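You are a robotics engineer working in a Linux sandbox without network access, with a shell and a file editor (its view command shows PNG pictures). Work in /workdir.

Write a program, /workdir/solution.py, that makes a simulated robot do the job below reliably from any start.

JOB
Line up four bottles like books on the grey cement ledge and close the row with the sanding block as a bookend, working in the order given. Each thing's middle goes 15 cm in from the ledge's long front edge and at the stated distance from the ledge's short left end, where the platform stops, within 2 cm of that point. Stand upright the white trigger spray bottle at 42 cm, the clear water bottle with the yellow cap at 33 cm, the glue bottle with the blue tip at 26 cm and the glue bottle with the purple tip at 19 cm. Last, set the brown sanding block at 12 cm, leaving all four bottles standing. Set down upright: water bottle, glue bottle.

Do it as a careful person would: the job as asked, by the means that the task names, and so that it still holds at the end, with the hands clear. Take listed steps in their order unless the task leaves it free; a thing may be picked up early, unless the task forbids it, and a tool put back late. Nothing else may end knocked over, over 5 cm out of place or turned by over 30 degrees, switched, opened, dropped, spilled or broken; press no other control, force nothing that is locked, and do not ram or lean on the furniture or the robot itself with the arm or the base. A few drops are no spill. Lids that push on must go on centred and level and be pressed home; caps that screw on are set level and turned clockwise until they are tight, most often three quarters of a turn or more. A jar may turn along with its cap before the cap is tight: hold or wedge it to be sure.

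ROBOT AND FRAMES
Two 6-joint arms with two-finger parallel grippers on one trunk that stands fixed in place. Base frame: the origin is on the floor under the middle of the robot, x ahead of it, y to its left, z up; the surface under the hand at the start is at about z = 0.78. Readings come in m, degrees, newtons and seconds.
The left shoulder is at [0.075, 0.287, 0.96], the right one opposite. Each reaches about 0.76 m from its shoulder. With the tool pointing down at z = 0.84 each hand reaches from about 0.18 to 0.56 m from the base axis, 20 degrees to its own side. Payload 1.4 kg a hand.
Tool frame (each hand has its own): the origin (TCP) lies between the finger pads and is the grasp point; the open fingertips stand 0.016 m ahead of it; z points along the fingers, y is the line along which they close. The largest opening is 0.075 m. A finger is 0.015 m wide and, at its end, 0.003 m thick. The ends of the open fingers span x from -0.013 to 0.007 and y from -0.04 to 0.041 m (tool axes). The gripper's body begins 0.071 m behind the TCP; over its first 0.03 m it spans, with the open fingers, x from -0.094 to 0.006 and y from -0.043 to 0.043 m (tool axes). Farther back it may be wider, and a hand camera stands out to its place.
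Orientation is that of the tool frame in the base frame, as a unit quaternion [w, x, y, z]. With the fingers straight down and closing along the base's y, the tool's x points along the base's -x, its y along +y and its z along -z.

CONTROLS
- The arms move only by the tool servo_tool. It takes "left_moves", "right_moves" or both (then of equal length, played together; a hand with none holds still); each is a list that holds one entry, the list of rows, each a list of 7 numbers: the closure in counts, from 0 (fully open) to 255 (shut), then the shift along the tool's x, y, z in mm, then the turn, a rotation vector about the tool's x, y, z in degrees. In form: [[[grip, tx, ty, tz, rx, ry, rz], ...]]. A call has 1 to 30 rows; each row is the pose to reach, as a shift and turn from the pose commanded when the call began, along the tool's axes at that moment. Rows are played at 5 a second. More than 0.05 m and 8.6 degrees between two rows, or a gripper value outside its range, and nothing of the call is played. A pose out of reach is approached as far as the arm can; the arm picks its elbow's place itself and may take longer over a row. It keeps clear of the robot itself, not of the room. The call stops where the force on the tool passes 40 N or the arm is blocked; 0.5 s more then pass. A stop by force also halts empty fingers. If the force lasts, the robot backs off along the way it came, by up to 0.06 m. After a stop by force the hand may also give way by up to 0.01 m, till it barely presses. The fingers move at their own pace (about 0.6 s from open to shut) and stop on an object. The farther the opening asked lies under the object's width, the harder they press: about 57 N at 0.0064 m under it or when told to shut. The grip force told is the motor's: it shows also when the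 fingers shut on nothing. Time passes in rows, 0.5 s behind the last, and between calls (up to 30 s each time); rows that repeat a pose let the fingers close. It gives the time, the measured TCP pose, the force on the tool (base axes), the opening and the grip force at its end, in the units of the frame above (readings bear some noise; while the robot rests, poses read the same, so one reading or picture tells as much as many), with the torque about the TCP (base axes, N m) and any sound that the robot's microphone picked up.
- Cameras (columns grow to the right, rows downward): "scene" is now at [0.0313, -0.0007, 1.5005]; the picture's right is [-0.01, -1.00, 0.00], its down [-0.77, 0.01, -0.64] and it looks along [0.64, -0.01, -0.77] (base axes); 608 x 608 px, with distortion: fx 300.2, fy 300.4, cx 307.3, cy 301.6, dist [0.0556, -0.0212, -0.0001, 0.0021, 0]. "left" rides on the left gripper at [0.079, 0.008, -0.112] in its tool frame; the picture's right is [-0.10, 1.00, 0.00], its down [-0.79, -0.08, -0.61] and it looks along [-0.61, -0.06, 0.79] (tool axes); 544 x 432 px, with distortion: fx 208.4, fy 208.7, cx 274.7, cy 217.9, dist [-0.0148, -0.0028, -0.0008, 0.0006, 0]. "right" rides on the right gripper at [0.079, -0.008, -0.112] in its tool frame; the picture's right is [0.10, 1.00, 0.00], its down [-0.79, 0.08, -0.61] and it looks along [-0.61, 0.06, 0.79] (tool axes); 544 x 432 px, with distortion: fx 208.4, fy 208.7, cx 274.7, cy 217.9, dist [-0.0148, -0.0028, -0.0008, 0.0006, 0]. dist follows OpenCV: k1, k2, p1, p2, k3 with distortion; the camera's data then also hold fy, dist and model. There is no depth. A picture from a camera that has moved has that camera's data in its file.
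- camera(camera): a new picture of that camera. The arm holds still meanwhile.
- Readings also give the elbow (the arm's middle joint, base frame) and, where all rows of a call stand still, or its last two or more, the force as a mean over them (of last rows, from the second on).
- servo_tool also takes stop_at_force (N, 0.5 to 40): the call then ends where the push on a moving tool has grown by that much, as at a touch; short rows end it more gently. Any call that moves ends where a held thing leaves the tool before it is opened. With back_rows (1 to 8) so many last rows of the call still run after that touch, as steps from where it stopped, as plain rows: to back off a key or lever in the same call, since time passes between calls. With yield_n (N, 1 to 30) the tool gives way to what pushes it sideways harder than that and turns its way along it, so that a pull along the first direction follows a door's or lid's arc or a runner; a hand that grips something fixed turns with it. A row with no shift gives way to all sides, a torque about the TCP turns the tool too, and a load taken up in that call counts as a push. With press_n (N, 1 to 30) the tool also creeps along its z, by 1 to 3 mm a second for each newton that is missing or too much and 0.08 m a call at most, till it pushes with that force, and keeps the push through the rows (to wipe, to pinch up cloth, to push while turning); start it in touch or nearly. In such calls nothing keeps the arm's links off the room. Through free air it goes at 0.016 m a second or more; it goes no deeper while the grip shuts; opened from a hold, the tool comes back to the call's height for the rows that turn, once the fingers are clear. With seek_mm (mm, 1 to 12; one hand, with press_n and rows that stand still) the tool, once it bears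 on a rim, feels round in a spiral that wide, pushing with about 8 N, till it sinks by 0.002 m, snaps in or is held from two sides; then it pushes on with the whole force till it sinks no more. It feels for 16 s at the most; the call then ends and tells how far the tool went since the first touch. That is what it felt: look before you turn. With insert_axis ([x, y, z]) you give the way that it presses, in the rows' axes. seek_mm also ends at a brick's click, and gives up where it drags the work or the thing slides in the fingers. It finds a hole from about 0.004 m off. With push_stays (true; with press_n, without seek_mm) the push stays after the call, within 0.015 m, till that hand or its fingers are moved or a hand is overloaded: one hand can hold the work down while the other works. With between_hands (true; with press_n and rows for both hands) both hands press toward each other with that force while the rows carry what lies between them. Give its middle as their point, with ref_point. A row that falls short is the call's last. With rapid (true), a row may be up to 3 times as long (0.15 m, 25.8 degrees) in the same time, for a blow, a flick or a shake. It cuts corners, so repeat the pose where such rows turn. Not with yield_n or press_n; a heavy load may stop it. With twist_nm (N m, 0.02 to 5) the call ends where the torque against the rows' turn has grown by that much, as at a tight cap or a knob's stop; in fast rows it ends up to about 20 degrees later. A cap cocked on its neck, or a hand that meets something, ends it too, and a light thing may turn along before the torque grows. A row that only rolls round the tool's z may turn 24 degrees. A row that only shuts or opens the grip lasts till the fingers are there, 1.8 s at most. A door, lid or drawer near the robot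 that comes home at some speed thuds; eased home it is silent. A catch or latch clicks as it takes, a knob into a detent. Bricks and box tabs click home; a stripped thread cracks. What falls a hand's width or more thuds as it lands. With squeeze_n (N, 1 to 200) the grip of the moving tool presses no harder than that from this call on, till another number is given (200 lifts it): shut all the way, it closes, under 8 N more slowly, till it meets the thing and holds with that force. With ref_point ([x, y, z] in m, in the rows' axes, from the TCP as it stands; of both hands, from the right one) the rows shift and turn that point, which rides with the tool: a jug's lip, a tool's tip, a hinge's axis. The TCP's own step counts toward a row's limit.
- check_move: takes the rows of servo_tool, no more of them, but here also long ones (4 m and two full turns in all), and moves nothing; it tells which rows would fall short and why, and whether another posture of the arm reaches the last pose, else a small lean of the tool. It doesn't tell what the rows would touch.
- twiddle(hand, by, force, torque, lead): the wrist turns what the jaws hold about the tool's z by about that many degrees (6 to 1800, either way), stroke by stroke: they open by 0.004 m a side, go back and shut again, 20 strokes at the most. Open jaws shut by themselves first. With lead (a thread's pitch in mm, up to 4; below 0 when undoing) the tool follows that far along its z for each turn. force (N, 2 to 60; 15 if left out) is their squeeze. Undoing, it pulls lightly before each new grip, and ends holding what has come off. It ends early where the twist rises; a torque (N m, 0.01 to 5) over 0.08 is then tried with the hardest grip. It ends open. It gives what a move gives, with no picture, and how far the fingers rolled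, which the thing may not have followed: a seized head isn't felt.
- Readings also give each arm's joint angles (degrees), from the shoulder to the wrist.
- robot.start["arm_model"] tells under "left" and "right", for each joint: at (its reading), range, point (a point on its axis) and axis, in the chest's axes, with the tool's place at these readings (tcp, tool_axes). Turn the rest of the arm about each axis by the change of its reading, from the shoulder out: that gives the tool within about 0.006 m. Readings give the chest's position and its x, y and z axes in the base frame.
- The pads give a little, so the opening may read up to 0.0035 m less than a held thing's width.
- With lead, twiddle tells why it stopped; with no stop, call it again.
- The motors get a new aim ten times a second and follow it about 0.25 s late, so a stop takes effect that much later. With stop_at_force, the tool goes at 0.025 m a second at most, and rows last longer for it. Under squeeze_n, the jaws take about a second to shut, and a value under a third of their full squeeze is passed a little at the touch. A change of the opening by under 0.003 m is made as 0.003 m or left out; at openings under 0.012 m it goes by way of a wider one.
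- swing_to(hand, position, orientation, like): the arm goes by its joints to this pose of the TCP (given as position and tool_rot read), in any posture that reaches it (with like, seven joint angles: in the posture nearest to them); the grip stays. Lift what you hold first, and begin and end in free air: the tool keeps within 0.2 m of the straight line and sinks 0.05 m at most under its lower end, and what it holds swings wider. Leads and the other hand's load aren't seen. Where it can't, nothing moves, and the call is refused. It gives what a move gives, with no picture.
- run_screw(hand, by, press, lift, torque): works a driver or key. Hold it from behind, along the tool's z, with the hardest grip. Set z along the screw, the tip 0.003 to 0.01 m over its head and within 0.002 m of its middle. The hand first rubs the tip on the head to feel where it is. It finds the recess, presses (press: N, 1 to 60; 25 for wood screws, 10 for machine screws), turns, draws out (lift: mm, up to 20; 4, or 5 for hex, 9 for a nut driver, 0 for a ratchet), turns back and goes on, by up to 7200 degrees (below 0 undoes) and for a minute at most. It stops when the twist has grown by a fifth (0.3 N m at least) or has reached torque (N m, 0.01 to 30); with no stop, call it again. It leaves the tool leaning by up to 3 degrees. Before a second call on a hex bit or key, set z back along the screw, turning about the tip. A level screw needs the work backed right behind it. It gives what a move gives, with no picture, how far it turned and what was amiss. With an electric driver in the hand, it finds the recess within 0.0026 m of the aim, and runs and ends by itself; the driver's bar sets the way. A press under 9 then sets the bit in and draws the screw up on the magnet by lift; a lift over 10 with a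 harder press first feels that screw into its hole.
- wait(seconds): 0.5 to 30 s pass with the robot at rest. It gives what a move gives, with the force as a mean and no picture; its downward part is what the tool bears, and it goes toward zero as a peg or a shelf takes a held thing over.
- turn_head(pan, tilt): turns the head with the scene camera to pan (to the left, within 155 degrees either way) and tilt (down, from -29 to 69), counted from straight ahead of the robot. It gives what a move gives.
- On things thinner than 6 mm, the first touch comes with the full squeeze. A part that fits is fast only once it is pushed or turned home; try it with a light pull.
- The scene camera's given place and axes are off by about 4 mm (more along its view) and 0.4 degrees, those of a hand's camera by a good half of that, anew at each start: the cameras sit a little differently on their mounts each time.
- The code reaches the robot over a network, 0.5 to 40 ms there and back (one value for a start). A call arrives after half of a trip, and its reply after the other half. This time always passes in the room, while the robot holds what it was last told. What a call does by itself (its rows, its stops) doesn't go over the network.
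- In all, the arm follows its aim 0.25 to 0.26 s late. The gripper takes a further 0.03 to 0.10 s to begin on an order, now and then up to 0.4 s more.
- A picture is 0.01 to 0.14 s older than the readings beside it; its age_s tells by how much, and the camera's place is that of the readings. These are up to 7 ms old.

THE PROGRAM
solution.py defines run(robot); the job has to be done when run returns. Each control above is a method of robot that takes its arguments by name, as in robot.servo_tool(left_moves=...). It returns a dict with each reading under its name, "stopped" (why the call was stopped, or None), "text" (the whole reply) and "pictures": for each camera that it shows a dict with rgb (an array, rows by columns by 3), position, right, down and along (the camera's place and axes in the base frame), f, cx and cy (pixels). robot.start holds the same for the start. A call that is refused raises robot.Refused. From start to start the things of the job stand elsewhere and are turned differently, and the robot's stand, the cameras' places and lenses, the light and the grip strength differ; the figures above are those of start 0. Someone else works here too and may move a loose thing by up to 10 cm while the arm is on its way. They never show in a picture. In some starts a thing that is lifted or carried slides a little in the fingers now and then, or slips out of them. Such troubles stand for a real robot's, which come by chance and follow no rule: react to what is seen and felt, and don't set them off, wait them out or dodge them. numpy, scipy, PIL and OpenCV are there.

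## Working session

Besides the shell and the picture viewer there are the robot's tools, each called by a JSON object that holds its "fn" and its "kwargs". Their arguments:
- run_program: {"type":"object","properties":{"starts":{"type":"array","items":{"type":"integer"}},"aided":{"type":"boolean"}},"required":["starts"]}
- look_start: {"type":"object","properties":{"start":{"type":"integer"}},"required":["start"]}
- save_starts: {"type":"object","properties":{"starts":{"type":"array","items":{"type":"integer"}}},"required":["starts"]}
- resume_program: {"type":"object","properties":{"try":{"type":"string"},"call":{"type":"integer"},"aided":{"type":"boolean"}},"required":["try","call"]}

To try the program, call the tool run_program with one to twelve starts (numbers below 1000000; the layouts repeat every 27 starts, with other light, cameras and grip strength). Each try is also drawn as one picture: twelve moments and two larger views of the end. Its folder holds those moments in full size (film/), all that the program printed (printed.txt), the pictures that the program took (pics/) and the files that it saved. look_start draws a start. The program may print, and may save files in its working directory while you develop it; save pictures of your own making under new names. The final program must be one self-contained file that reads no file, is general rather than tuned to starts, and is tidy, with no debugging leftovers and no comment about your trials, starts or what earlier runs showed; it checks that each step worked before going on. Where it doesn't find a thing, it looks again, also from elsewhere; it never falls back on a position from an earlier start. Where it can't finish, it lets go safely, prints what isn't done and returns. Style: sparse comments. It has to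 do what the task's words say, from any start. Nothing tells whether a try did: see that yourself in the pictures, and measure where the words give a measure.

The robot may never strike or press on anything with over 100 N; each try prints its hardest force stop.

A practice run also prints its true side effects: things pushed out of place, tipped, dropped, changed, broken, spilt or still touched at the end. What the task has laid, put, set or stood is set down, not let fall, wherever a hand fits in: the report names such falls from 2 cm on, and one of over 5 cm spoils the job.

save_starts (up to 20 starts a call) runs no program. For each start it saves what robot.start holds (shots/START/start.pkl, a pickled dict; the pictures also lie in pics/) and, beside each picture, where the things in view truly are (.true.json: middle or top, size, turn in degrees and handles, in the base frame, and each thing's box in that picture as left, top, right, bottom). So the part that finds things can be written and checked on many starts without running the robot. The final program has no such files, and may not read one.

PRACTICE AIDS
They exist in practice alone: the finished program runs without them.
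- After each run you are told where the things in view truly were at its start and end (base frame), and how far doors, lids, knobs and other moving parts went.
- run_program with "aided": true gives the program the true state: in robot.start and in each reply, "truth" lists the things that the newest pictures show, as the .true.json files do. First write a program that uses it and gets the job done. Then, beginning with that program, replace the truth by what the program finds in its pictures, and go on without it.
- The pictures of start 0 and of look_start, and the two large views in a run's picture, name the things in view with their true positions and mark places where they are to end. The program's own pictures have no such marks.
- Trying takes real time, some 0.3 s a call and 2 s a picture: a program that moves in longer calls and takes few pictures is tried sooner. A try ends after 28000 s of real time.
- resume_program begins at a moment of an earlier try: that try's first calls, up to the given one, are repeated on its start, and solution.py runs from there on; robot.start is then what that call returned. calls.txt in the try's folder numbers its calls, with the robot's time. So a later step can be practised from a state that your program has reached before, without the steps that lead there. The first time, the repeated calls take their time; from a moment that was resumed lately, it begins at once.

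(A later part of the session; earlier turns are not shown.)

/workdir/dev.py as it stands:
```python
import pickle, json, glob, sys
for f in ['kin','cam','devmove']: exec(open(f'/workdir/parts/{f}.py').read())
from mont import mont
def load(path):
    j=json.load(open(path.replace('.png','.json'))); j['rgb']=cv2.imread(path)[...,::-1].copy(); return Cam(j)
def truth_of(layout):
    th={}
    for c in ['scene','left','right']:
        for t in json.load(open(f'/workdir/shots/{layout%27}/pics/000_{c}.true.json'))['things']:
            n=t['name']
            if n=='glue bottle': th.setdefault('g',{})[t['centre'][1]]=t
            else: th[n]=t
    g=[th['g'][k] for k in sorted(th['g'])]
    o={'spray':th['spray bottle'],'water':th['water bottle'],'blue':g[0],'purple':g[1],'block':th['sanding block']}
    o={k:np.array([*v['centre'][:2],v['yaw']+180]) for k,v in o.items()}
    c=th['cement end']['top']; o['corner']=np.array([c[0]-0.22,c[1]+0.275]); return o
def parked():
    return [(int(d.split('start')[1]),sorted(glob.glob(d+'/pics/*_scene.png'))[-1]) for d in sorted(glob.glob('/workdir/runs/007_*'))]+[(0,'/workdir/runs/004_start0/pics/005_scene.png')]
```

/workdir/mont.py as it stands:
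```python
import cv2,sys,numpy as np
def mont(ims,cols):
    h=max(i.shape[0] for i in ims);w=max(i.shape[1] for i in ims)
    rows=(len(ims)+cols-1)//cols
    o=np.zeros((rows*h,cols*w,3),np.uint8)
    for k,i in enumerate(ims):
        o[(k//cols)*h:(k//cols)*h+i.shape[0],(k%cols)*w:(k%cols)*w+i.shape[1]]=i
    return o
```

View /workdir/v/a.png

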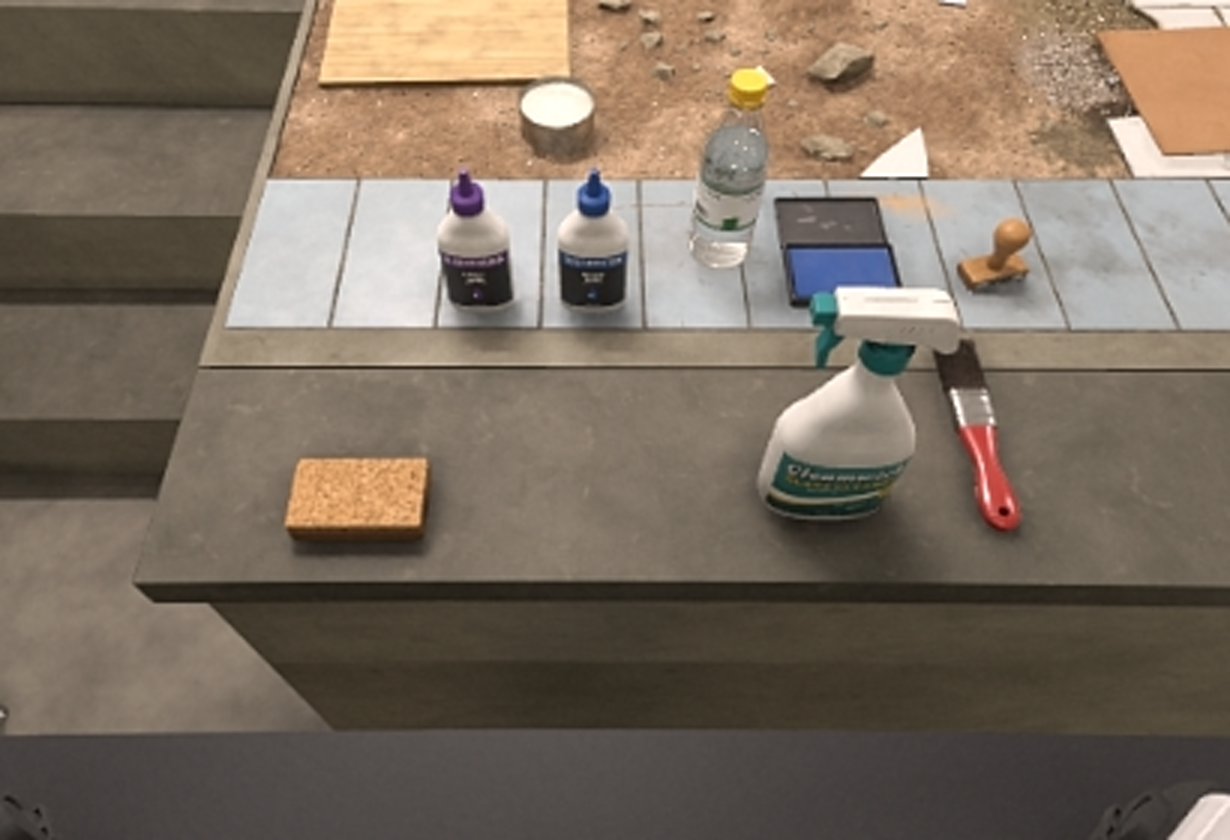

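```bash
mkdir -p /workdir/src; cd /workdir; cat > src/a_head.py <<'E'
"""Lines up four bottles and a sanding block on the ledge. Metres, degrees, base frame."""
from collections import namedtuple

import cv2
import numpy as np
from scipy import ndimage, optimize, sparse
from scipy.interpolate import BSpline
from scipy.sparse.csgraph import dijkstra
from scipy.spatial.transform import Rotation

TOP = 0.78
ROW_DEPTH = 0.15
ROW = {'spray': 0.42, 'water': 0.33, 'blue': 0.26, 'purple': 0.19, 'block': 0.12}
TITLE = {'spray': 'spray bottle', 'water': 'water bottle', 'blue': 'blue-tipped glue bottle',
         'purple': 'purple-tipped glue bottle', 'block': 'sanding block'}
LIFT = 0.02
RANDOM = np.random.default_rng(0)


class Trouble(Exception):
    pass


def wrap(angle, period=360):
    return (angle + period / 2) % period - period / 2


def about_z(angle):
    c, s = np.cos(np.radians(angle)), np.sin(np.radians(angle))
    return np.stack([c, -s, 0 * c, s, c, 0 * c, 0 * c, 0 * c, 0 * c + 1], -1).reshape(np.shape(angle) + (3, 3))


E
cat > src/b_shapes.py <<'E'
# ---------------------------------------------------------------- the things

# A way to hold a thing: TCP height, its shift toward the wrist, the tool's pitch from straight down,
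# its headings counted from the thing's long axis, the width gripped and the opening on the way in.
Hold = namedtuple('Hold', 'z back pitch headings width opening')


class Solid:
    """Pieces of (squareness, shift, rings); a ring is (height, half length, half width, paint) in cm."""
    CELL = 0.004
    LOW = np.array([-0.16, 0.0, -0.02])

    def __init__(self, pieces, balls, period, holds):
        self.pieces, self.period, self.holds = pieces, period, holds
        self.balls = np.array(balls) / 100
        x, y, z = (np.mgrid[:81, :41, :101] * self.CELL + self.LOW[:, None, None, None]) * 100
        inside = np.zeros(x.shape, bool)
        for power, shift, rings in pieces:
            zs, a, b = np.array([r[:3] for r in rings]).T
            a, b = np.interp(z, zs, a) + 0.15, np.interp(z, zs, b) + 0.15
            inside |= (z >= zs[0] - 0.2) & (z <= zs[-1] + 0.2) & (np.abs((x - shift) / a) ** power + (y / b) ** power <= 1)
        edt = ndimage.distance_transform_edt
        self.field = ((edt(~inside) - edt(inside)) * self.CELL).astype(np.float32)

    def distance(self, points, pose):
        x, y = points[..., 0] - pose[0], points[..., 1] - pose[1]
        near = (x * x + y * y < 0.159 ** 2) & (points[..., 2] < TOP + 0.37)
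        x, y, z = x[near], y[near], np.maximum(points[..., 2][near] - TOP, 0)
        c, s = np.cos(np.radians(pose[2])), np.sin(np.radians(pose[2]))
        cell = [((v - low) / self.CELL + 0.5).astype(int) for v, low in zip((c * x + s * y, np.abs(c * y - s * x), z), self.LOW)]
        out = np.full(near.shape, 0.1, np.float32)
        out[near] = self.field[tuple(cell)]
        return out


def glue_bottle(tint):
    rings = [(0, 3.2, 2.0, 'white'), (0.9, 3.3, 2.1, 'black'), (6.6, 3.3, 2.1, None), (8.3, 3.3, 2.1, 'white'),
             (9.7, 3.3, 2.1, 'white'), (11.3, 2.7, 1.9, 'white'), (13.0, 1.2, 1.2, None), (13.2, 1.4, 1.4, tint),
             (14.8, 1.4, 1.4, tint), (14.9, 0.65, 0.65, tint), (17.5, 0.28, 0.28, tint)]
    balls = [(x, 0, z, 2.2) for x in (-1.2, 1.2) for z in (1, 8)]
    holds = [Hold(0.14 + 0.005 * np.cos(np.radians(p)), 0, p, range(0, 180, 15), 0.028, 0.052) for p in (35, 50, 65, 78)]
    return Solid([(2.3, 0, rings)], balls, 180, holds)


SOLID = {
    'spray': Solid(
        [(2.4, 0, [(0, 5.1, 2.7, 'white'), (1, 5.3, 2.9, None), (9.5, 5.3, 2.9, 'white'), (10.5, 5.3, 2.9, 'white'),
                   (14, 4.0, 2.4, 'white'), (18.5, 1.35, 1.35, 'white'), (20.8, 1.35, 1.35, None),
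                   (20.9, 1.6, 1.6, 'teal'), (23, 1.6, 1.6, None), (23.8, 1.1, 1.1, None)]),
         (6, 0.25, [(23.8, 4.15, 1.25, 'white'), (27, 4.15, 1.25, 'white')]),
         (4, 5.1, [(25.3, 0.7, 0.8, 'teal'), (26.9, 0.7, 0.8, 'teal')]),
         (3, 3.9, [(20.4, 0.5, 0.6, 'teal'), (23.8, 0.5, 0.6, 'teal')])],
        [(x, 0, z, 3) for x in (-2.5, 0, 2.5) for z in (1, 9)] + [(x, 0, 24, 1.8) for x in (-2.5, 1, 4.3)], 360,
        [Hold(0.252, 0, p, (0, 180), 0.025, 0.052) for p in (35, 50, 62)] + [Hold(0.252, 0, 78, (0,), 0.025, 0.052),
         Hold(0.203, 0, 82, (-105, -90, -75, 75, 90, 105), 0.03, 0.044)]),
    'water': Solid(
        [(2, 0, [(0, 3.0, 3.0, None), (0.8, 3.2, 3.2, None), (5.5, 3.2, 3.2, 'white'), (10.9, 3.2, 3.2, None),
                 (12.5, 3.2, 3.2, None), (19.3, 1.25, 1.25, None), (20.3, 1.4, 1.4, None), (20.35, 1.6, 1.6, 'yellow'),
                 (21.65, 1.6, 1.6, 'yellow')])],
        [(0, 0, z, 3.2) for z in (1, 7, 12.5)], 15,
        [Hold(0.203 + 0.004 * np.cos(np.radians(p)), 0, p, (0,), 0.032, 0.056) for p in (35, 50, 65, 78)]),
    'blue': glue_bottle('blue'),
    'purple': glue_bottle('purple'),
    'block': Solid(
        [(14, 0, [(0, 5.5, 3.1, 'cork'), (3, 5.5, 3.1, 'cork')])],
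        [(x, y, 1.5, 1.5) for x in (-4.1, 0, 4.1) for y in (-1.7, 1.7)], 180,
        [Hold(0.021, 0.015, p, (0,), 0.062, 0.075) for p in (15, 28, 40)]),
}


E
cat > src/c_plan.py <<'E'
# ---------------------------------------------------------------- the arms' geometry
# A hand's pose is (x, y, z, heading, pitch); a thing's pose is (x, y, yaw).

BASE = {'left': np.array([0.06, 0.3, 0.96]), 'right': np.array([0.06, -0.3, 0.96])}
PARK = {'left': np.array([0.25, 0.45, 1.12, 30, 45]), 'right': np.array([0.25, -0.48, 1.12, -30, 45])}
SHOULDER, UPPER_ARM, FOREARM, FOREARM_BEND, LINK = 0.02, 0.264, 0.2523, 0.24, 0.074
WRIST = np.array([-0.0442, 0.0, -0.1665])
JOINT_LOW, JOINT_HIGH = np.array([-110, -70, 20, -88, -82, -118]), np.array([110, 118, 165, 88, 82, 118])
FINGER_BALLS = np.array([(0, 0, 1.1, 0.6), (-0.3, 0, -0.6, 0.9), (-0.8, 0.1, -2.4, 1.4), (-3, 0.6, -3.4, 1.1),
                         (-0.8, 1.1, -5.2, 1.6), (-3.6, 1.1, -5.5, 1.6), (-6.2, 1.2, -5.8, 1.4), (-8.3, 1.4, -6.4, 1.1)]) / 100
BODY_BALLS = np.array([(x, y, -8.3, 1.7) for x in (-7.9, -4.4, -0.9) for y in (-2.8, 2.8)] +
                      [(-7.9, 0, -8.3, 1.7), (-0.9, 0, -8.3, 1.7), (-4.4, 0, -11, 3.2), (-4.4, 0, -14, 3.2), (-4.4, 0, -17.5, 3.8),
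                       (1, 0, -13, 1.6), (4.2, 0, -13, 1.6), (8.3, 0, -12.4, 2.3)]) / 100
ARM_RADII = [0.042] * 3 + [0.04] * 6
BAD = 30


def tool_axes(pose):
    h, p = np.radians(pose[..., 3]), np.radians(pose[..., 4])
    ch, sh, cp, sp = np.cos(h), np.sin(h), np.cos(p), np.sin(p)
    return np.stack([-cp * ch, -sh, sp * ch, -cp * sh, ch, sp * sh, -sp, 0 * h, -cp], -1).reshape(h.shape + (3, 3))


def posture(hand, p, axes):
    """Joint angles, the stretch of the arm, and points along it."""
    wrist = p + axes @ WRIST
    w = wrist - BASE[hand]
    swing = np.arctan2(w[..., 1], w[..., 0])
    c, s, z = np.cos(swing), np.sin(swing), axes[..., 2]

    def way(angle):
        return np.stack([np.sin(angle) * c, np.sin(angle) * s, np.cos(angle)], -1)

    dip = np.pi / 2 - np.arctan2(z[..., 2], z[..., 0] * c + z[..., 1] * s)
    side = np.arcsin(np.clip(z[..., 1] * c - z[..., 0] * s, -1, 1))
    r, h = np.hypot(w[..., 0], w[..., 1]) - SHOULDER - LINK * np.sin(dip), w[..., 2] - LINK * np.cos(dip)
    stretch = np.hypot(r, h)
    bend = np.arccos(np.clip((stretch ** 2 - UPPER_ARM ** 2 - FOREARM ** 2) / (2 * UPPER_ARM * FOREARM), -1, 1))
    lean = np.arctan2(r, h) - np.arctan2(FOREARM * np.sin(bend), UPPER_ARM + FOREARM * np.cos(bend))
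    normal = way(dip + np.pi / 2)
    roll = np.arctan2((normal * axes[..., 1]).sum(-1), (normal * axes[..., 0]).sum(-1))
    joints = np.stack([swing, lean, bend + FOREARM_BEND, dip - lean - bend - FOREARM_BEND, side, roll], -1)
    elbow = BASE[hand] + SHOULDER * way(0 * c + np.pi / 2) + UPPER_ARM * way(lean)
    knee = wrist - LINK * way(dip)
    points = [wrist - 0.02 * normal, wrist - 0.055 * normal] + [knee + (elbow - knee) * t for t in np.linspace(0, 1, 7)]
    return np.degrees(joints), stretch, np.stack(points, -2)


def hand_balls(opening):
    finger = FINGER_BALLS + [0, opening / 2, 0, 0]
    return np.vstack([finger, finger * [1, -1, 1, 1], BODY_BALLS])


def squeeze(slack, comfort, least):
    """Cost of too little slack: none above comfort, 6 at the least, and soon BAD below it."""
    x = np.maximum(comfort - slack, 0) / (comfort - least)
    return 6 * x ** 2 + 150 * np.maximum(x - 1, 0)


# ---------------------------------------------------------------- planning

class Room:
    """What is in the way: the ledge, the robot's plate, the things, and a map of low clutter."""

    def __init__(self, corner, things, clutter=None):
        self.corner, self.things, self.clutter = corner, dict(things), clutter

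    def without(self, *names):
        return Room(self.corner, {k: v for k, v in self.things.items() if k not in names}, self.clutter)

    def having(self, things):
        return Room(self.corner, {**self.things, **things}, self.clutter)

    def gap(self, centres, radii):
        gap = np.full(centres.shape[:-1], 0.1, np.float32)
        for name, pose in self.things.items():
            gap = np.minimum(gap, SOLID[name].distance(centres, pose))
        return (gap - radii).min(-1)

    def arm_cost(self, hand, poses, opening):
        axes = tool_axes(poses)
        joints, stretch, arm = posture(hand, poses[..., :3], axes)
        slack = np.minimum(joints - JOINT_LOW, JOINT_HIGH - joints).min(-1)
        cost = np.array(squeeze(slack, 16, 5) + squeeze(-stretch, -0.465, -0.503))
        ok = cost < 5 * BAD
        balls = hand_balls(opening)
        centres = np.concatenate([poses[ok][:, None, :3] + balls[:, :3] @ axes[ok].transpose(0, 2, 1), arm[ok]], 1)
        radii = np.r_[balls[:, 3], ARM_RADII]
        x, y, z = np.moveaxis(centres, -1, 0)
        ledge = np.maximum(z - TOP, np.maximum(self.corner[0] - x, y - self.corner[1])) - radii
        ledge[:, :2 * len(FINGER_BALLS)] += 0.02
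        plate = np.maximum(x - 0.16, z - 0.895) - radii
        gap = np.minimum(self.gap(centres, radii), np.minimum(ledge, plate).min(-1))
        cost[ok] += squeeze(gap, 0.035, 0.01)
        return cost

    def thing_cost(self, name, poses):
        balls = SOLID[name].balls
        centres = balls[:, :3] @ about_z(-poses[..., 2]) + [0, 0, TOP + LIFT / 2]
        centres[..., :2] += poses[..., None, :2]
        inward = np.minimum(poses[..., 0] - self.corner[0], self.corner[1] - poses[..., 1])
        cost = squeeze(self.gap(centres, balls[:, 3]), 0.03, -0.002 if name == 'block' else 0.006) + squeeze(inward, 0.075, 0.015)
        if self.clutter is not None:
            cost += self.clutter.cost(centres[..., balls[:, 2] < 0.02, :], balls[0, 3])
        return cost

    def grasp_cost(self, hand, poses, hold):
        way = np.stack([backed_off(poses, d) for d in (0, 0.04, 0.08)])
        return self.arm_cost(hand, way, hold.opening).max(0)


def backed_off(pose, distance):
    out = np.array(pose, float)
    out[..., :3] -= distance * tool_axes(out)[..., 2]
    return out


def grasp_pose(hold, x, y, heading):
    h = np.radians(heading)
    return np.stack(np.broadcast_arrays(x - hold.back * np.cos(h), y - hold.back * np.sin(h), TOP + hold.z, heading, hold.pitch), -1)


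def path_length(paths):
    steps = np.diff(paths, axis=-2)
    return np.sqrt((steps[..., :3] ** 2).sum(-1) + ((steps[..., 3:] * 0.002) ** 2).sum(-1))


def route(cost, knots, spread, tries=60, rounds=10):
    """Bends a spline between the first and last knot into free space; gives it and its cost along the way."""
    n = len(knots)
    basis = BSpline.design_matrix(np.linspace(0, 1, 36), np.r_[0, 0, np.linspace(0, 1, n - 1), 1, 1], 2).toarray()
    for scale in np.geomspace(1, 0.12, rounds):
        noise = ndimage.gaussian_filter1d(RANDOM.normal(size=(tries,) + knots.shape), 0.7, axis=1) * spread * scale
        noise[0] = noise[:, 0] = noise[:, -1] = 0
        paths = basis @ (knots + noise)
        costs = cost(paths)
        total = (path_length(paths) * (2 + costs[:, 1:] + costs[:, :-1])).sum(-1) + 0.1 * costs.max(-1)
        best = total.argmin()
        knots = knots + noise[best]
        if costs[best].max() == 0 and best == 0:
            break
    return paths[best], costs[best]


Move = namedtuple('Move', 'name hand hold turn path cost')


class Carries:
    """All low carries of one thing on a lattice of places and headings, for each hand and hold."""
    STEP = 0.015
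    HEADINGS = np.arange(-120, 121, 15)

    def __init__(self, room, name, anchor):
        self.name, self.solid, self.room = name, SOLID[name], room.without(name)
        front, left = room.corner
        self.x = anchor[0] + self.STEP * np.arange(np.ceil((front + 0.02 - anchor[0]) / self.STEP), (front + 0.49 - anchor[0]) / self.STEP)
        self.y = anchor[1] + self.STEP * np.arange(np.ceil((left - 0.74 - anchor[1]) / self.STEP), (left - 0.03 - anchor[1]) / self.STEP)
        self.yaws = np.arange(0, self.solid.period, 15)
        self.places = np.stack(np.meshgrid(self.x, self.y, self.yaws, indexing='ij'), -1)
        self.standing = self.room.thing_cost(name, self.places)
        self.nodes = np.stack(np.meshgrid(self.x, self.y, self.HEADINGS, indexing='ij'), -1)
        index = np.arange(self.nodes[..., 0].size).reshape(self.nodes.shape[:3])
        pairs = [(index[1:], index[:-1], 1), (index[:, 1:], index[:, :-1], 1), (index[..., 1:], index[..., :-1], 1.5),
                 (index[1:, 1:], index[:-1, :-1], 1.41), (index[1:, :-1], index[:-1, 1:], 1.41)]
        self.edges = [np.concatenate([np.broadcast_to(p[k], p[0].shape).ravel() for p in pairs]) for k in range(3)]
        self.tables = {}

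    def yaw_index(self, yaw):
        return np.round(yaw / 15).astype(int) % len(self.yaws)

    def table(self, hand, hold):
        if (hand, hold) not in self.tables:
            poses = grasp_pose(hold, *np.moveaxis(self.nodes, -1, 0))
            carry = self.room.arm_cost(hand, poses + [0, 0, LIFT, 0, 0], hold.width)
            grasp = np.full(carry.shape, np.inf)
            spots = carry < BAD
            spots[1::2] = spots[:, 1::2] = False
            grasp[spots] = self.room.grasp_cost(hand, poses[spots], hold)
            self.tables[hand, hold] = carry, grasp
        return self.tables[hand, hold]

    def ends(self, hand, hold, turn, pose, period):
        """The headings at which the thing can be held at this pose, and their costs."""
        miss = wrap(pose[2] + turn - self.HEADINGS, period) * (period > 15)
        cost = self.room.grasp_cost(hand, grasp_pose(hold, pose[0], pose[1], self.HEADINGS + miss), hold)
        return self.HEADINGS + miss, np.where((miss >= -7.5) & (miss < 7.5) & (cost < BAD), cost, np.inf)

    def cell(self, pose):
        return np.abs(self.x - pose[0]).argmin(), np.abs(self.y - pose[1]).argmin()

    def spread(self, pose, period):
        """For each way to hold the thing at this pose: the cost of carrying it from there to every node."""
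        shape, size = self.nodes.shape[:3], self.nodes[..., 0].size
        sources = np.ravel_multi_index((*self.cell(pose), np.arange(len(self.HEADINGS))), shape)
        found = []
        for hand in BASE:
            for hold in self.solid.holds:
                for turn in hold.headings:
                    headings, start = self.ends(hand, hold, turn, pose, period)
                    usable = np.isfinite(start)
                    if not usable.any():
                        continue
                    cost = (self.table(hand, hold)[0] + self.standing[..., self.yaw_index(self.HEADINGS - turn)]).ravel()
                    cost[sources[usable]] = np.minimum(cost[sources[usable]], BAD - 1)
                    a, b, length = self.edges
                    free = (cost[a] < BAD) & (cost[b] < BAD)
                    a, b = a[free], b[free]
                    weights = length[free] * self.STEP * (5 + 5 * (cost[a] + cost[b]))
                    graph = sparse.csr_matrix((np.r_[weights, weights, start[usable] + 1e-6],
                                               (np.r_[a, b, np.full(usable.sum(), size)], np.r_[b, a, sources[usable]])), (size + 1,) * 2)
                    total, before = dijkstra(graph, indices=size, return_predecessors=True)
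                    found.append((hand, hold, turn, headings, total[:-1].reshape(shape), before))
        return found

    def set_down_costs(self, found):
        """The least cost of ending such a carry at each place and yaw."""
        best = np.full(self.standing.shape, np.inf)
        for hand, hold, turn, _, total, _ in found:
            cost = total + self.table(hand, hold)[1]
            for k, yaw in enumerate(self.yaw_index(self.HEADINGS - turn)):
                best[..., yaw] = np.minimum(best[..., yaw], cost[..., k])
        return best + self.standing

    def best_move(self, found, start, goal, period):
        i, j = self.cell(goal)
        options = []
        for hand, hold, turn, headings, total, before in found:
            ends, cost = self.ends(hand, hold, turn, goal, period)
            k = (cost + total[i, j]).argmin()
            options.append((cost[k] + total[i, j, k], len(options), k, ends[k]))
        if not options or np.isinf(min(options)[0]):
            return None
        cost, which, k, heading = min(options)
        hand, hold, turn, headings, total, before = found[which]
        trail = [np.ravel_multi_index((i, j, k), total.shape)]
        while before[trail[-1]] != total.size:
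            trail.append(before[trail[-1]])
        inner = self.nodes.reshape(-1, 3)[trail[-2:0:-1]]
        path = np.vstack([[*start[:2], headings[trail[-1] % len(headings)]], inner, [*goal[:2], heading]])
        return Move(self.name, hand, hold, turn, path, cost)


E
cat > t7.py <<'E'
import time,sys
from dev import truth_of
for f in ['a_head','b_shapes','c_plan']: exec(open(f'src/{f}.py').read())
YAW={'spray':0,'water':0,'blue':0,'purple':0,'block':90}
def goal(c,n): return np.array([c[0]+ROW_DEPTH,c[1]-ROW[n]+(0.008 if n=='block' else 0),YAW[n]])
def desc(m): return 'NONE' if m is None else f"{m.hand[0]} z{m.hold.z*100:.0f} p{m.hold.pitch} h{m.path[0,2]:.0f}>{m.path[-1,2]:.0f} c{m.cost:.1f}"
for l in range(27):
    t=truth_of(l); c=t.pop('corner'); room=Room(c,t); out=[]; t0=time.time()
    for n in ROW:
        g=goal(c,n); C=Carries(room,n,g); per=min(180,SOLID[n].period)
        f=C.spread(room.things[n],SOLID[n].period)
        m=C.best_move(f,room.things[n],g,per)
        two=C.set_down_costs(f)+C.set_down_costs(C.spread(g,per))
        out.append(f"{desc(m)} [{two.min():.1f}]")
        room=room.having({n:g})
    print(l,' | '.join(out),f'{time.time()-t0:.0f}s',flush=True)
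E
python3 t7.py
```

```text
0 l z25 p62 h-90>0 c1.6 [1.6] | r z20 p65 h15>-15 c5.4 [5.2] | r z14 p78 h75>-15 c25.2 [3.8] | l z14 p65 h-75>15 c4.9 [1.6] | NONE [inf] 2s
1 r z20 p82 h-15>75 c1.9 [1.7] | NONE [5.0] | NONE [3.8] | l z14 p65 h-75>15 c4.7 [1.5] | l z2 p28 h-90>-90 c39.3 [28.8] 2s
2 l z20 p82 h0>-90 c2.9 [1.2] | r z20 p65 h30>-15 c5.1 [4.7] | r z14 p78 h75>-15 c18.8 [12.4] | l z14 p65 h-75>15 c8.5 [1.8] | NONE [inf] 2s
3 NONE [inf] | r z20 p65 h15>-15 c5.4 [5.2] | r z14 p78 h75>-15 c25.0 [17.5] | l z14 p78 h-75>15 c6.4 [1.5] | NONE [inf] 2s
4 r z20 p82 h-15>75 c8.7 [2.7] | r z20 p78 h30>0 c39.3 [6.3] | NONE [3.8] | l z14 p65 h-75>15 c4.7 [1.5] | l z2 p40 h-90>-90 c9.9 [11.5] 2s
5 r z20 p82 h-15>75 c3.1 [1.1] | r z20 p78 h60>-15 c7.2 [6.7] | NONE [inf] | l z14 p78 h-75>15 c24.7 [1.7] | l z2 p40 h-90>-90 c14.4 [10.4] 2s
6 r z20 p82 h-15>75 c3.0 [1.9] | NONE [inf] | NONE [22.2] | NONE [1.6] | l z2 p28 h-90>-90 c37.8 [36.0] 2s
7 l z20 p82 h0>-90 c3.1 [1.2] | NONE [11.6] | NONE [14.3] | l z14 p65 h-75>15 c8.0 [1.5] | NONE [inf] 2s
8 r z20 p82 h-15>75 c3.2 [1.2] | r z20 p65 h45>-15 c5.4 [4.9] | r z14 p78 h75>-15 c18.2 [12.0] | l z14 p65 h-75>15 c8.1 [1.6] | NONE [inf] 3s
9 r z20 p82 h-15>75 c3.8 [1.8] | NONE [12.3] | NONE [14.3] | l z14 p65 h-75>15 c8.0 [1.5] | NONE [inf] 2s
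10 l z20 p82 h0>-90 c2.7 [1.1] | r z20 p65 h45>-15 c5.4 [4.9] | r z14 p78 h75>-15 c16.9 [10.8] | l z14 p65 h-75>15 c8.0 [1.5] | l z2 p40 h-90>-90 c6.5 [8.3] 2s
11 l z25 p62 h-90>0 c3.2 [3.2] | r z20 p65 h45>-15 c6.1 [5.7] | NONE [3.8] | l z14 p65 h-75>15 c4.7 [1.5] | l z2 p40 h-90>-90 c9.4 [11.2] 3s
12 l z25 p62 h-90>0 c1.5 [1.5] | r z20 p65 h15>0 c6.1 [4.8] | r z14 p78 h90>0 c32.1 [3.8] | l z14 p65 h-75>15 c4.7 [1.5] | l z2 p28 h-90>-90 c5.8 [8.0] 3s
13 r z20 p82 h-15>75 c23.4 [1.5] | r z20 p78 h60>-15 c6.9 [6.5] | r z14 p78 h75>-15 c49.7 [44.6] | l z14 p78 h-75>15 c36.1 [1.6] | l z2 p40 h-90>-90 c7.7 [9.2] 2s
14 r z20 p82 h-15>75 c3.2 [1.2] | r z20 p65 h60>-15 c7.2 [5.6] | r z14 p78 h75>-15 c22.9 [14.4] | l z14 p65 h-75>15 c8.5 [1.8] | NONE [inf] 2s
15 l z25 p62 h-90>0 c5.3 [5.3] | r z20 p65 h60>-15 c8.1 [6.5] | NONE [3.8] | l z14 p65 h-75>15 c4.7 [1.5] | l z2 p40 h-90>-90 c9.3 [10.9] 3s
16 l z25 p62 h-90>0 c1.3 [1.3] | r z20 p65 h60>-15 c6.3 [5.2] | r z14 p78 h75>-15 c16.9 [10.7] | l z14 p65 h-75>15 c8.0 [1.5] | l z2 p40 h-90>-90 c4.6 [6.4] 2s
17 r z20 p82 h-15>75 c5.4 [3.4] | r z20 p65 h45>-15 c5.5 [5.0] | NONE [14.5] | l z14 p65 h-75>15 c8.3 [1.7] | NONE [inf] 2s
18 l z25 p62 h-90>0 c6.3 [3.0] | r z20 p78 h60>0 c6.7 [5.1] | r z14 p78 h75>-15 c17.0 [10.8] | l z14 p65 h-75>15 c8.0 [1.5] | l z2 p40 h-90>-90 c4.3 [6.1] 2s
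19 r z20 p82 h-15>75 c3.3 [1.3] | NONE [11.7] | NONE [14.3] | l z14 p65 h-75>15 c8.0 [1.5] | NONE [inf] 2s
20 r z20 p82 h-15>75 c3.5 [1.5] | r z20 p78 h45>-15 c5.5 [4.9] | NONE [inf] | l z14 p78 h-75>15 c24.6 [1.6] | l z2 p28 h-90>-90 c27.9 [29.1] 2s
21 r z20 p82 h-15>75 c3.3 [1.2] | r z20 p65 h60>-15 c5.8 [5.0] | r z14 p78 h75>-15 c17.0 [10.9] | l z14 p65 h-75>15 c8.0 [1.5] | l z2 p40 h-90>-90 c7.4 [9.2] 2s
22 r z20 p82 h-15>75 c1.8 [1.5] | r z20 p78 h30>0 c6.9 [5.4] | r z14 p78 h75>-15 c26.0 [8.2] | l z14 p78 h-75>15 c11.8 [1.5] | NONE [inf] 2s
23 r z20 p82 h-15>75 c1.6 [1.1] | r z20 p78 h30>0 c13.6 [12.2] | NONE [8.2] | l z14 p78 h-75>15 c11.8 [1.5] | NONE [inf] 2s
24 NONE [3.5] | r z20 p65 h30>-15 c5.7 [5.3] | NONE [14.5] | l z14 p65 h-75>15 c8.3 [1.7] | NONE [inf] 2s
25 l z20 p82 h0>-90 c2.1 [1.1] | r z20 p65 h30>-15 c5.5 [5.2] | r z14 p78 h75>-15 c27.3 [18.5] | l z14 p78 h-75>15 c6.4 [1.5] | NONE [inf] 2s
26 r z20 p82 h-15>75 c1.5 [1.5] | r z20 p65 h30>0 c6.0 [4.7] | r z14 p78 h75>-15 c24.7 [8.2] | l z14 p78 h-75>15 c11.8 [1.5] | l z2 p40 h-90>-90 c14.4 [11.7] 2s
```

```bash
cd /workdir; python3 - <<'E'
import re
s=open('src/b_shapes.py').read()
s=s.replace("""its headings counted from the thing's long axis, the width gripped and the opening on the way in.
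Hold = namedtuple('Hold', 'z back pitch headings width opening')""","""its headings counted from the thing's long axis, the width gripped, the opening and length of the way in.
Hold = namedtuple('Hold', 'z back pitch headings width opening way')""")
s=s.replace("0.028, 0.052) for","0.028, 0.054, 0.07) for").replace("(0, 180), 0.025, 0.052)","(0, 180), 0.025, 0.06, 0.09)").replace("(0,), 0.025, 0.052)","(0,), 0.025, 0.06, 0.09)").replace("0.03, 0.044)","0.03, 0.044, 0.055)").replace("0.032, 0.056)","0.032, 0.058, 0.07)").replace("0.062, 0.075)","0.062, 0.075, 0.06)")
open('src/b_shapes.py','w').write(s)
s=open('src/c_plan.py').read()
s=s.replace("np.array([110, 118, 165, 88, 82, 118])","np.array([110, 118, 175, 88, 82, 118])")
s=s.replace('''def hand_balls(opening):
    finger = FINGER_BALLS + [0, opening / 2, 0, 0]
    return np.vstack([finger, finger * [1, -1, 1, 1], BODY_BALLS])
''','''def arm_balls(p, axes, arm_points, opening):
    finger = FINGER_BALLS + [0, opening / 2, 0, 0]
    balls = np.vstack([finger, finger * [1, -1, 1, 1], BODY_BALLS])
    centres = p[..., None, :] + balls[:, :3] @ np.swapaxes(axes, -1, -2)
    return np.concatenate([centres, arm_points], -2), np.r_[balls[:, 3], ARM_RADII]


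def thing_balls(name, poses):
    balls = SOLID[name].balls
    centres = balls[:, :3] @ about_z(-poses[..., 2]) + [0, 0, TOP + LIFT / 2]
    centres[..., :2] += poses[..., None, :2]
    return centres, balls[:, 3]
''')
s=s.replace('''        balls = hand_balls(opening)
        centres = np.concatenate([poses[ok][:, None, :3] + balls[:, :3] @ axes[ok].transpose(0, 2, 1), arm[ok]], 1)
        radii = np.r_[balls[:, 3], ARM_RADII]
''','''        centres, radii = arm_balls(poses[ok][:, :3], axes[ok], arm[ok], opening)
''')
s=s.replace('''        balls = SOLID[name].balls
        centres = balls[:, :3] @ about_z(-poses[..., 2]) + [0, 0, TOP + LIFT / 2]
        centres[..., :2] += poses[..., None, :2]
        inward''','''        centres, radii = thing_balls(name, poses)
        inward''')
s=s.replace("self.gap(centres, balls[:, 3]), 0.03","self.gap(centres, radii), 0.03").replace("centres[..., balls[:, 2] < 0.02, :], balls[0, 3])","centres[..., SOLID[name].balls[:, 2] < 0.02, :], radii[0])")
s=s.replace("for d in (0, 0.04, 0.08)])","for d in (0, hold.way / 2, hold.way)])")
s=s.replace("if not options or np.isinf(min(options)[0]):","if not options or np.isinf(min(options)[0]):")
s+='''def swept(moves):
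    """Balls that fill the space which these moves need."""
    out = [np.zeros((0, 4))]
    for m in moves:
        path = np.vstack([m.path[::2], m.path[-1]])
        poses = grasp_pose(m.hold, *path.T)
        poses = np.vstack([poses, backed_off(poses[[0, -1]], m.hold.way)])
        axes = tool_axes(poses)
        for centres, radii in (arm_balls(poses[:, :3], axes, posture(m.hand, poses[:, :3], axes)[2], m.hold.opening),
                               thing_balls(m.name, path - [0, 0, m.turn])):
            out.append(np.c_[centres.reshape(-1, 3), np.tile(radii, len(centres))])
    return np.vstack(out)


class Planner:
    """Chooses the next carry: to the row, to a place for a new grip, or out of the way."""
    PER_MOVE, STUCK = 4, 150

    def __init__(self, goals):
        self.goals, self.known = goals, {}

    def study(self, room, name):
        key = (name, *[(k, *np.round(v / [0.004, 0.004, 4])) for k, v in sorted(room.things.items())])
        if key not in self.known:
            if len(self.known) > 24:
                self.known.pop(next(iter(self.known)))
            carries, start, period = Carries(room, name, self.goals[name]), room.things[name], SOLID[name].period
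            outward, homeward = carries.spread(start, period), carries.spread(self.goals[name], min(period, 180))
            self.known[key] = carries, outward, carries.set_down_costs(outward), carries.set_down_costs(homeward), {}
        return self.known[key]

    def deliver(self, room, name):
        """The cost and the one or two moves that bring a thing to its goal."""
        carries, outward, there, back, answer = self.study(room, name)
        if not answer:
            start, goal, period = room.things[name], self.goals[name], SOLID[name].period
            moves = [carries.best_move(outward, start, goal, min(period, 180))]
            cost = moves[0].cost if moves[0] else np.inf
            if (there + back).min() + self.PER_MOVE < cost:
                spot = carries.places.reshape(-1, 3)[(there + back).argmin()]
                cost = (there + back).min() + self.PER_MOVE
                moves = [carries.best_move(outward, start, spot, period),
                         carries.best_move(carries.spread(spot, period), spot, goal, min(period, 180))]
            answer['plan'] = (cost + self.PER_MOVE, moves) if all(moves) and cost < self.STUCK else (self.STUCK, [])
        return answer['plan']

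    def ahead(self, room, names):
        return room.having({n: self.goals[n] for n in names})

    def schedule(self, room, names):
        return [self.deliver(self.ahead(room, names[:i]), n) for i, n in enumerate(names)]

    def next_move(self, room, todo):
        plans = self.schedule(room, todo)
        best = sum(cost for cost, _ in plans) - 2, (plans[0][1] or [None])[0]
        for i, name in enumerate(todo):
            later = sum(cost for cost, _ in plans[i + 1:])
            if i == 0 or later + (i + 2) * (self.PER_MOVE + 3) > best[0]:
                continue
            earlier = self.schedule(room.without(name), todo[:i])
            carries, outward, there, _, _ = self.study(room, name)
            cost = (there + self.study(self.ahead(room, todo[:i]), name)[3]).ravel()
            cost += later + sum(c for c, _ in earlier) + 2 * self.PER_MOVE
            balls = swept([m for _, moves in earlier for m in moves])
            for k in np.argsort(cost)[:1500]:
                if cost[k] >= best[0]:
                    break
                spot = carries.places.reshape(-1, 3)[k]
                total = cost[k] + 2 * squeeze((SOLID[name].distance(balls[:, :3], spot) - balls[:, 3]).min(initial=1), 0.04, 0.01)
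                if total < best[0]:
                    best = total, carries.best_move(outward, room.things[name], spot, SOLID[name].period)
        return best[1]


'''
open('src/c_plan.py','w').write(s)
E
cat > t7.py <<'E'
import time,sys
from dev import truth_of
for f in ['a_head','b_shapes','c_plan']: exec(open(f'src/{f}.py').read())
YAW={'spray':0,'water':0,'blue':0,'purple':0,'block':90}
def goal(c,n): return np.array([c[0]+ROW_DEPTH,c[1]-ROW[n]+(0.008 if n=='block' else 0),YAW[n]])
def desc(m,c,fin): return 'NONE' if m is None else f"{m.name[:3] if not fin else m.name[:3].upper()} {m.hand[0]}{m.hold.pitch} {m.path[0,2]:.0f}>{m.path[-1,2]:.0f} c{m.cost:.0f}"+('' if fin else f" ({(m.path[-1,0]-c[0])*100:.0f},{(c[1]-m.path[-1,1])*100:.0f})")
def sim(t,c):
    room=Room(c,t); out=[]; P=Planner({n:goal(c,n) for n in ROW}); todo=list(ROW)
    for k in range(14):
        m=P.next_move(room,todo)
        if m is None: out.append('STUCK '+todo[0]); break
        fin=m.name==todo[0] and np.linalg.norm(m.path[-1,:2]-P.goals[m.name][:2])<1e-4 and abs(wrap(m.path[-1,2]-m.turn-YAW[m.name],min(180,SOLID[m.name].period)))<1
        out.append(desc(m,c,fin))
        room=room.having({m.name:P.goals[m.name] if fin else m.path[-1]-[0,0,m.turn]})
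        if fin: todo.pop(0)
        if not todo: break
    return out
if __name__=='__main__':
  for l in eval(sys.argv[1]):
    t=truth_of(l); c=t.pop('corner'); t0=time.time()
    print(l,' | '.join(sim(t,c)),f'{time.time()-t0:.0f}s',flush=True)
E
export OMP_NUM_THREADS=1; (python3 t7.py "range(0,27,2)" > o1 &  python3 t7.py "range(1,27,2)" > o2; wait); sort -n o1 o2
```

```text
0 blo l40 -90>-75 c2 (9,7) | SPR l62 -90>0 c2 | WAT r65 15>-15 c5 | blu l50 -60>-75 c3 (18,23) | BLU l35 -15>-90 c1 | PUR l65 -75>15 c5 | BLO l40 -75>-90 c2 12s
1 blo l40 -90>-75 c3 (12,7) | SPR r82 -15>75 c2 | WAT r78 45>0 c7 | blu l50 -60>-75 c3 (18,23) | BLU l35 -15>-90 c1 | PUR l35 -30>60 c4 | BLO l28 -75>-90 c3 14s
2 blo l40 -90>-75 c2 (15,7) | blu l65 -15>-75 c1 (15,23) | SPR r82 -15>75 c2 | WAT r65 45>-15 c5 | BLU l50 -60>-90 c1 | pur l50 -30>-45 c1 (21,19) | PUR l35 15>-60 c1 | BLO l40 -75>-90 c2 15s
3 blo l40 -90>-90 c2 (15,7) | blu r65 -15>75 c2 (15,23) | spr r82 15>-30 c1 (9,62) | SPR r62 45>0 c1 | WAT r65 15>-15 c5 | BLU l50 -90>-90 c1 | pur l65 -60>-75 c1 (21,19) | PUR l35 15>-60 c1 | BLO l40 -90>-90 c2 19s
4 blu l50 -30>-30 c1 (21,17) | SPR r82 -15>75 c2 | WAT l78 -60>-60 c5 | BLU l35 0>-90 c1 | PUR l65 -75>15 c5 | BLO l40 -90>-90 c10 9s
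5 blu l78 -30>-60 c3 (21,23) | SPR r82 -15>75 c2 | WAT r78 60>-15 c7 | BLU l50 -15>-75 c2 | pur l65 -45>-60 c1 (18,16) | PUR l65 0>-75 c1 | BLO l40 -90>-90 c8 9s
6 blu l78 -15>-45 c1 (21,20) | blo l40 -90>-75 c4 (9,7) | SPR r82 -15>75 c2 | WAT r78 30>-15 c6 | BLU l50 -15>-75 c2 | pur l65 -45>-60 c1 (18,16) | PUR l65 0>-75 c1 | BLO l28 -75>-90 c7 17s
7 blo l40 -90>-75 c3 (15,7) | blu l65 -15>-75 c1 (15,23) | SPR r82 -15>75 c2 | WAT r65 45>-15 c5 | BLU l50 -60>-90 c1 | pur l50 -30>-45 c1 (21,19) | PUR l35 15>-60 c1 | BLO l40 -75>-90 c2 15s
8 blo l40 -90>-75 c2 (15,7) | blu l65 -15>-75 c1 (15,23) | SPR r82 -15>75 c2 | WAT r65 45>-15 c5 | BLU l50 -60>-90 c1 | pur l50 -30>-45 c1 (21,19) | PUR l35 15>-60 c1 | BLO l40 -75>-90 c2 15s
9 blo l40 -90>-75 c3 (15,7) | blu l65 -15>-60 c1 (21,23) | SPR r82 -15>75 c2 | WAT r78 60>-15 c7 | BLU l50 -45>-90 c1 | pur l50 -30>-45 c1 (21,19) | PUR l35 15>-60 c1 | BLO l40 -75>-90 c2 16s
10 pur l50 0>-30 c1 (30,19) | SPR l82 0>-90 c2 | WAT r65 45>-15 c5 | blu l65 -60>-75 c1 (18,23) | BLU l50 -15>-90 c1 | PUR l50 -15>-75 c1 | BLO l40 -90>-90 c6 11s
11 SPR r82 -15>75 c2 | WAT r65 45>-15 c6 | blu l50 -60>-75 c3 (18,23) | BLU l35 -15>-90 c1 | PUR l65 -75>15 c5 | BLO l40 -90>-90 c9 8s
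12 SPR l62 -90>0 c1 | WAT r65 15>-15 c6 | blu l50 -60>-75 c3 (18,23) | BLU l35 -15>-90 c1 | PUR l35 -30>60 c4 | BLO l28 -90>-90 c6 8s
13 blu l78 -30>-60 c4 (15,23) | spr r82 -15>45 c1 (15,44) | SPR r62 -30>0 c0 | WAT r78 60>-15 c7 | BLU l65 -30>-90 c1 | pur l78 -45>-60 c1 (18,16) | PUR l50 0>-75 c1 | BLO l40 -90>-90 c7 10s
14 blo l40 -90>-75 c2 (15,7) | pur l50 -15>-30 c0 (30,19) | SPR r82 -15>75 c2 | WAT r78 60>-15 c8 | blu l65 -60>-75 c1 (18,23) | BLU l50 -15>-90 c1 | PUR l50 0>-75 c1 | BLO l40 -75>-90 c2 17s
15 blu l50 -45>-45 c1 (21,17) | SPR r82 -15>75 c3 | wat r78 60>60 c0 (33,40) | WAT l78 -45>-45 c1 | BLU l35 0>-90 c1 | PUR l65 -75>15 c5 | BLO l40 -90>-90 c9 12s
16 pur l50 -15>-30 c0 (30,19) | SPR l62 -90>0 c1 | WAT r65 60>-15 c6 | blu l65 -60>-75 c1 (18,23) | BLU l50 -15>-90 c1 | PUR l50 0>-75 c1 | BLO l40 -90>-90 c5 11s
17 blo l40 -90>-75 c2 (15,7) | blu l65 -15>-75 c1 (15,23) | SPR r82 -15>75 c2 | WAT r65 45>-15 c5 | BLU l50 -60>-90 c1 | pur l50 -30>-45 c1 (21,19) | PUR l35 15>-60 c1 | BLO l40 -75>-90 c2 17s
18 blu l65 -30>-75 c1 (21,23) | SPR r82 -15>75 c2 | WAT r78 60>-15 c7 | BLU l50 -45>-90 c1 | pur l50 -30>-45 c1 (21,19) | PUR l35 15>-60 c1 | BLO l40 -90>-90 c4 11s
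19 blo l40 -90>-75 c3 (15,7) | blu l65 -30>-75 c1 (15,23) | SPR r82 -15>75 c2 | WAT r65 45>-15 c5 | BLU l50 -45>-90 c1 | pur l50 -30>-45 c1 (21,19) | PUR l35 15>-60 c1 | BLO l40 -75>-90 c2 16s
20 blu l78 -15>-60 c1 (15,23) | blo l40 -90>-75 c5 (9,7) | SPR r82 -15>75 c2 | WAT r78 45>-15 c5 | BLU l50 -30>-75 c2 | pur l65 -45>-60 c1 (18,16) | PUR l65 0>-75 c1 | BLO l28 -75>-90 c3 12s
21 blu l65 -15>-75 c2 (15,23) | SPR r82 -15>75 c2 | WAT r65 60>-15 c6 | BLU l50 -60>-90 c1 | pur l50 -30>-45 c1 (21,19) | PUR l35 15>-60 c1 | BLO l40 -90>-90 c7 10s
22 blo l40 -90>-75 c2 (15,7) | blu l65 -30>-60 c1 (21,20) | SPR r82 -15>75 c2 | WAT l78 -45>-45 c5 | BLU l35 -15>-75 c2 | pur l50 -45>-60 c1 (21,19) | PUR l35 15>-60 c1 | BLO l28 -75>-90 c3 15s
23 blo l40 -90>-75 c3 (15,7) | blu l65 -15>-75 c1 (15,23) | SPR r82 -15>75 c1 | WAT r78 15>0 c8 | BLU l50 -45>-75 c2 | pur l50 -45>-60 c1 (21,19) | PUR l35 15>-60 c1 | BLO l28 -75>-90 c3 15s
24 blo l40 -90>-75 c2 (15,7) | blu l65 -30>-75 c1 (15,23) | SPR r82 -15>75 c2 | WAT r65 45>-15 c5 | BLU l50 -45>-90 c1 | pur l50 -30>-45 c1 (21,19) | PUR l35 15>-60 c1 | BLO l40 -75>-90 c2 16s
25 blo l40 -90>-90 c2 (15,7) | blu l78 -15>-30 c1 (21,17) | SPR l82 0>-90 c1 | WAT r65 30>-15 c6 | BLU l50 -15>-90 c2 | pur l65 -60>-75 c1 (21,19) | PUR l35 15>-60 c1 | BLO l40 -90>-90 c2 15s
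26 blu l65 -15>-75 c1 (15,23) | blo l40 -90>-75 c3 (15,7) | SPR r82 -15>75 c2 | WAT r78 30>0 c6 | BLU l50 -45>-75 c2 | pur l50 -45>-60 c1 (21,19) | PUR l35 15>-60 c1 | BLO l28 -75>-90 c3 12s
```

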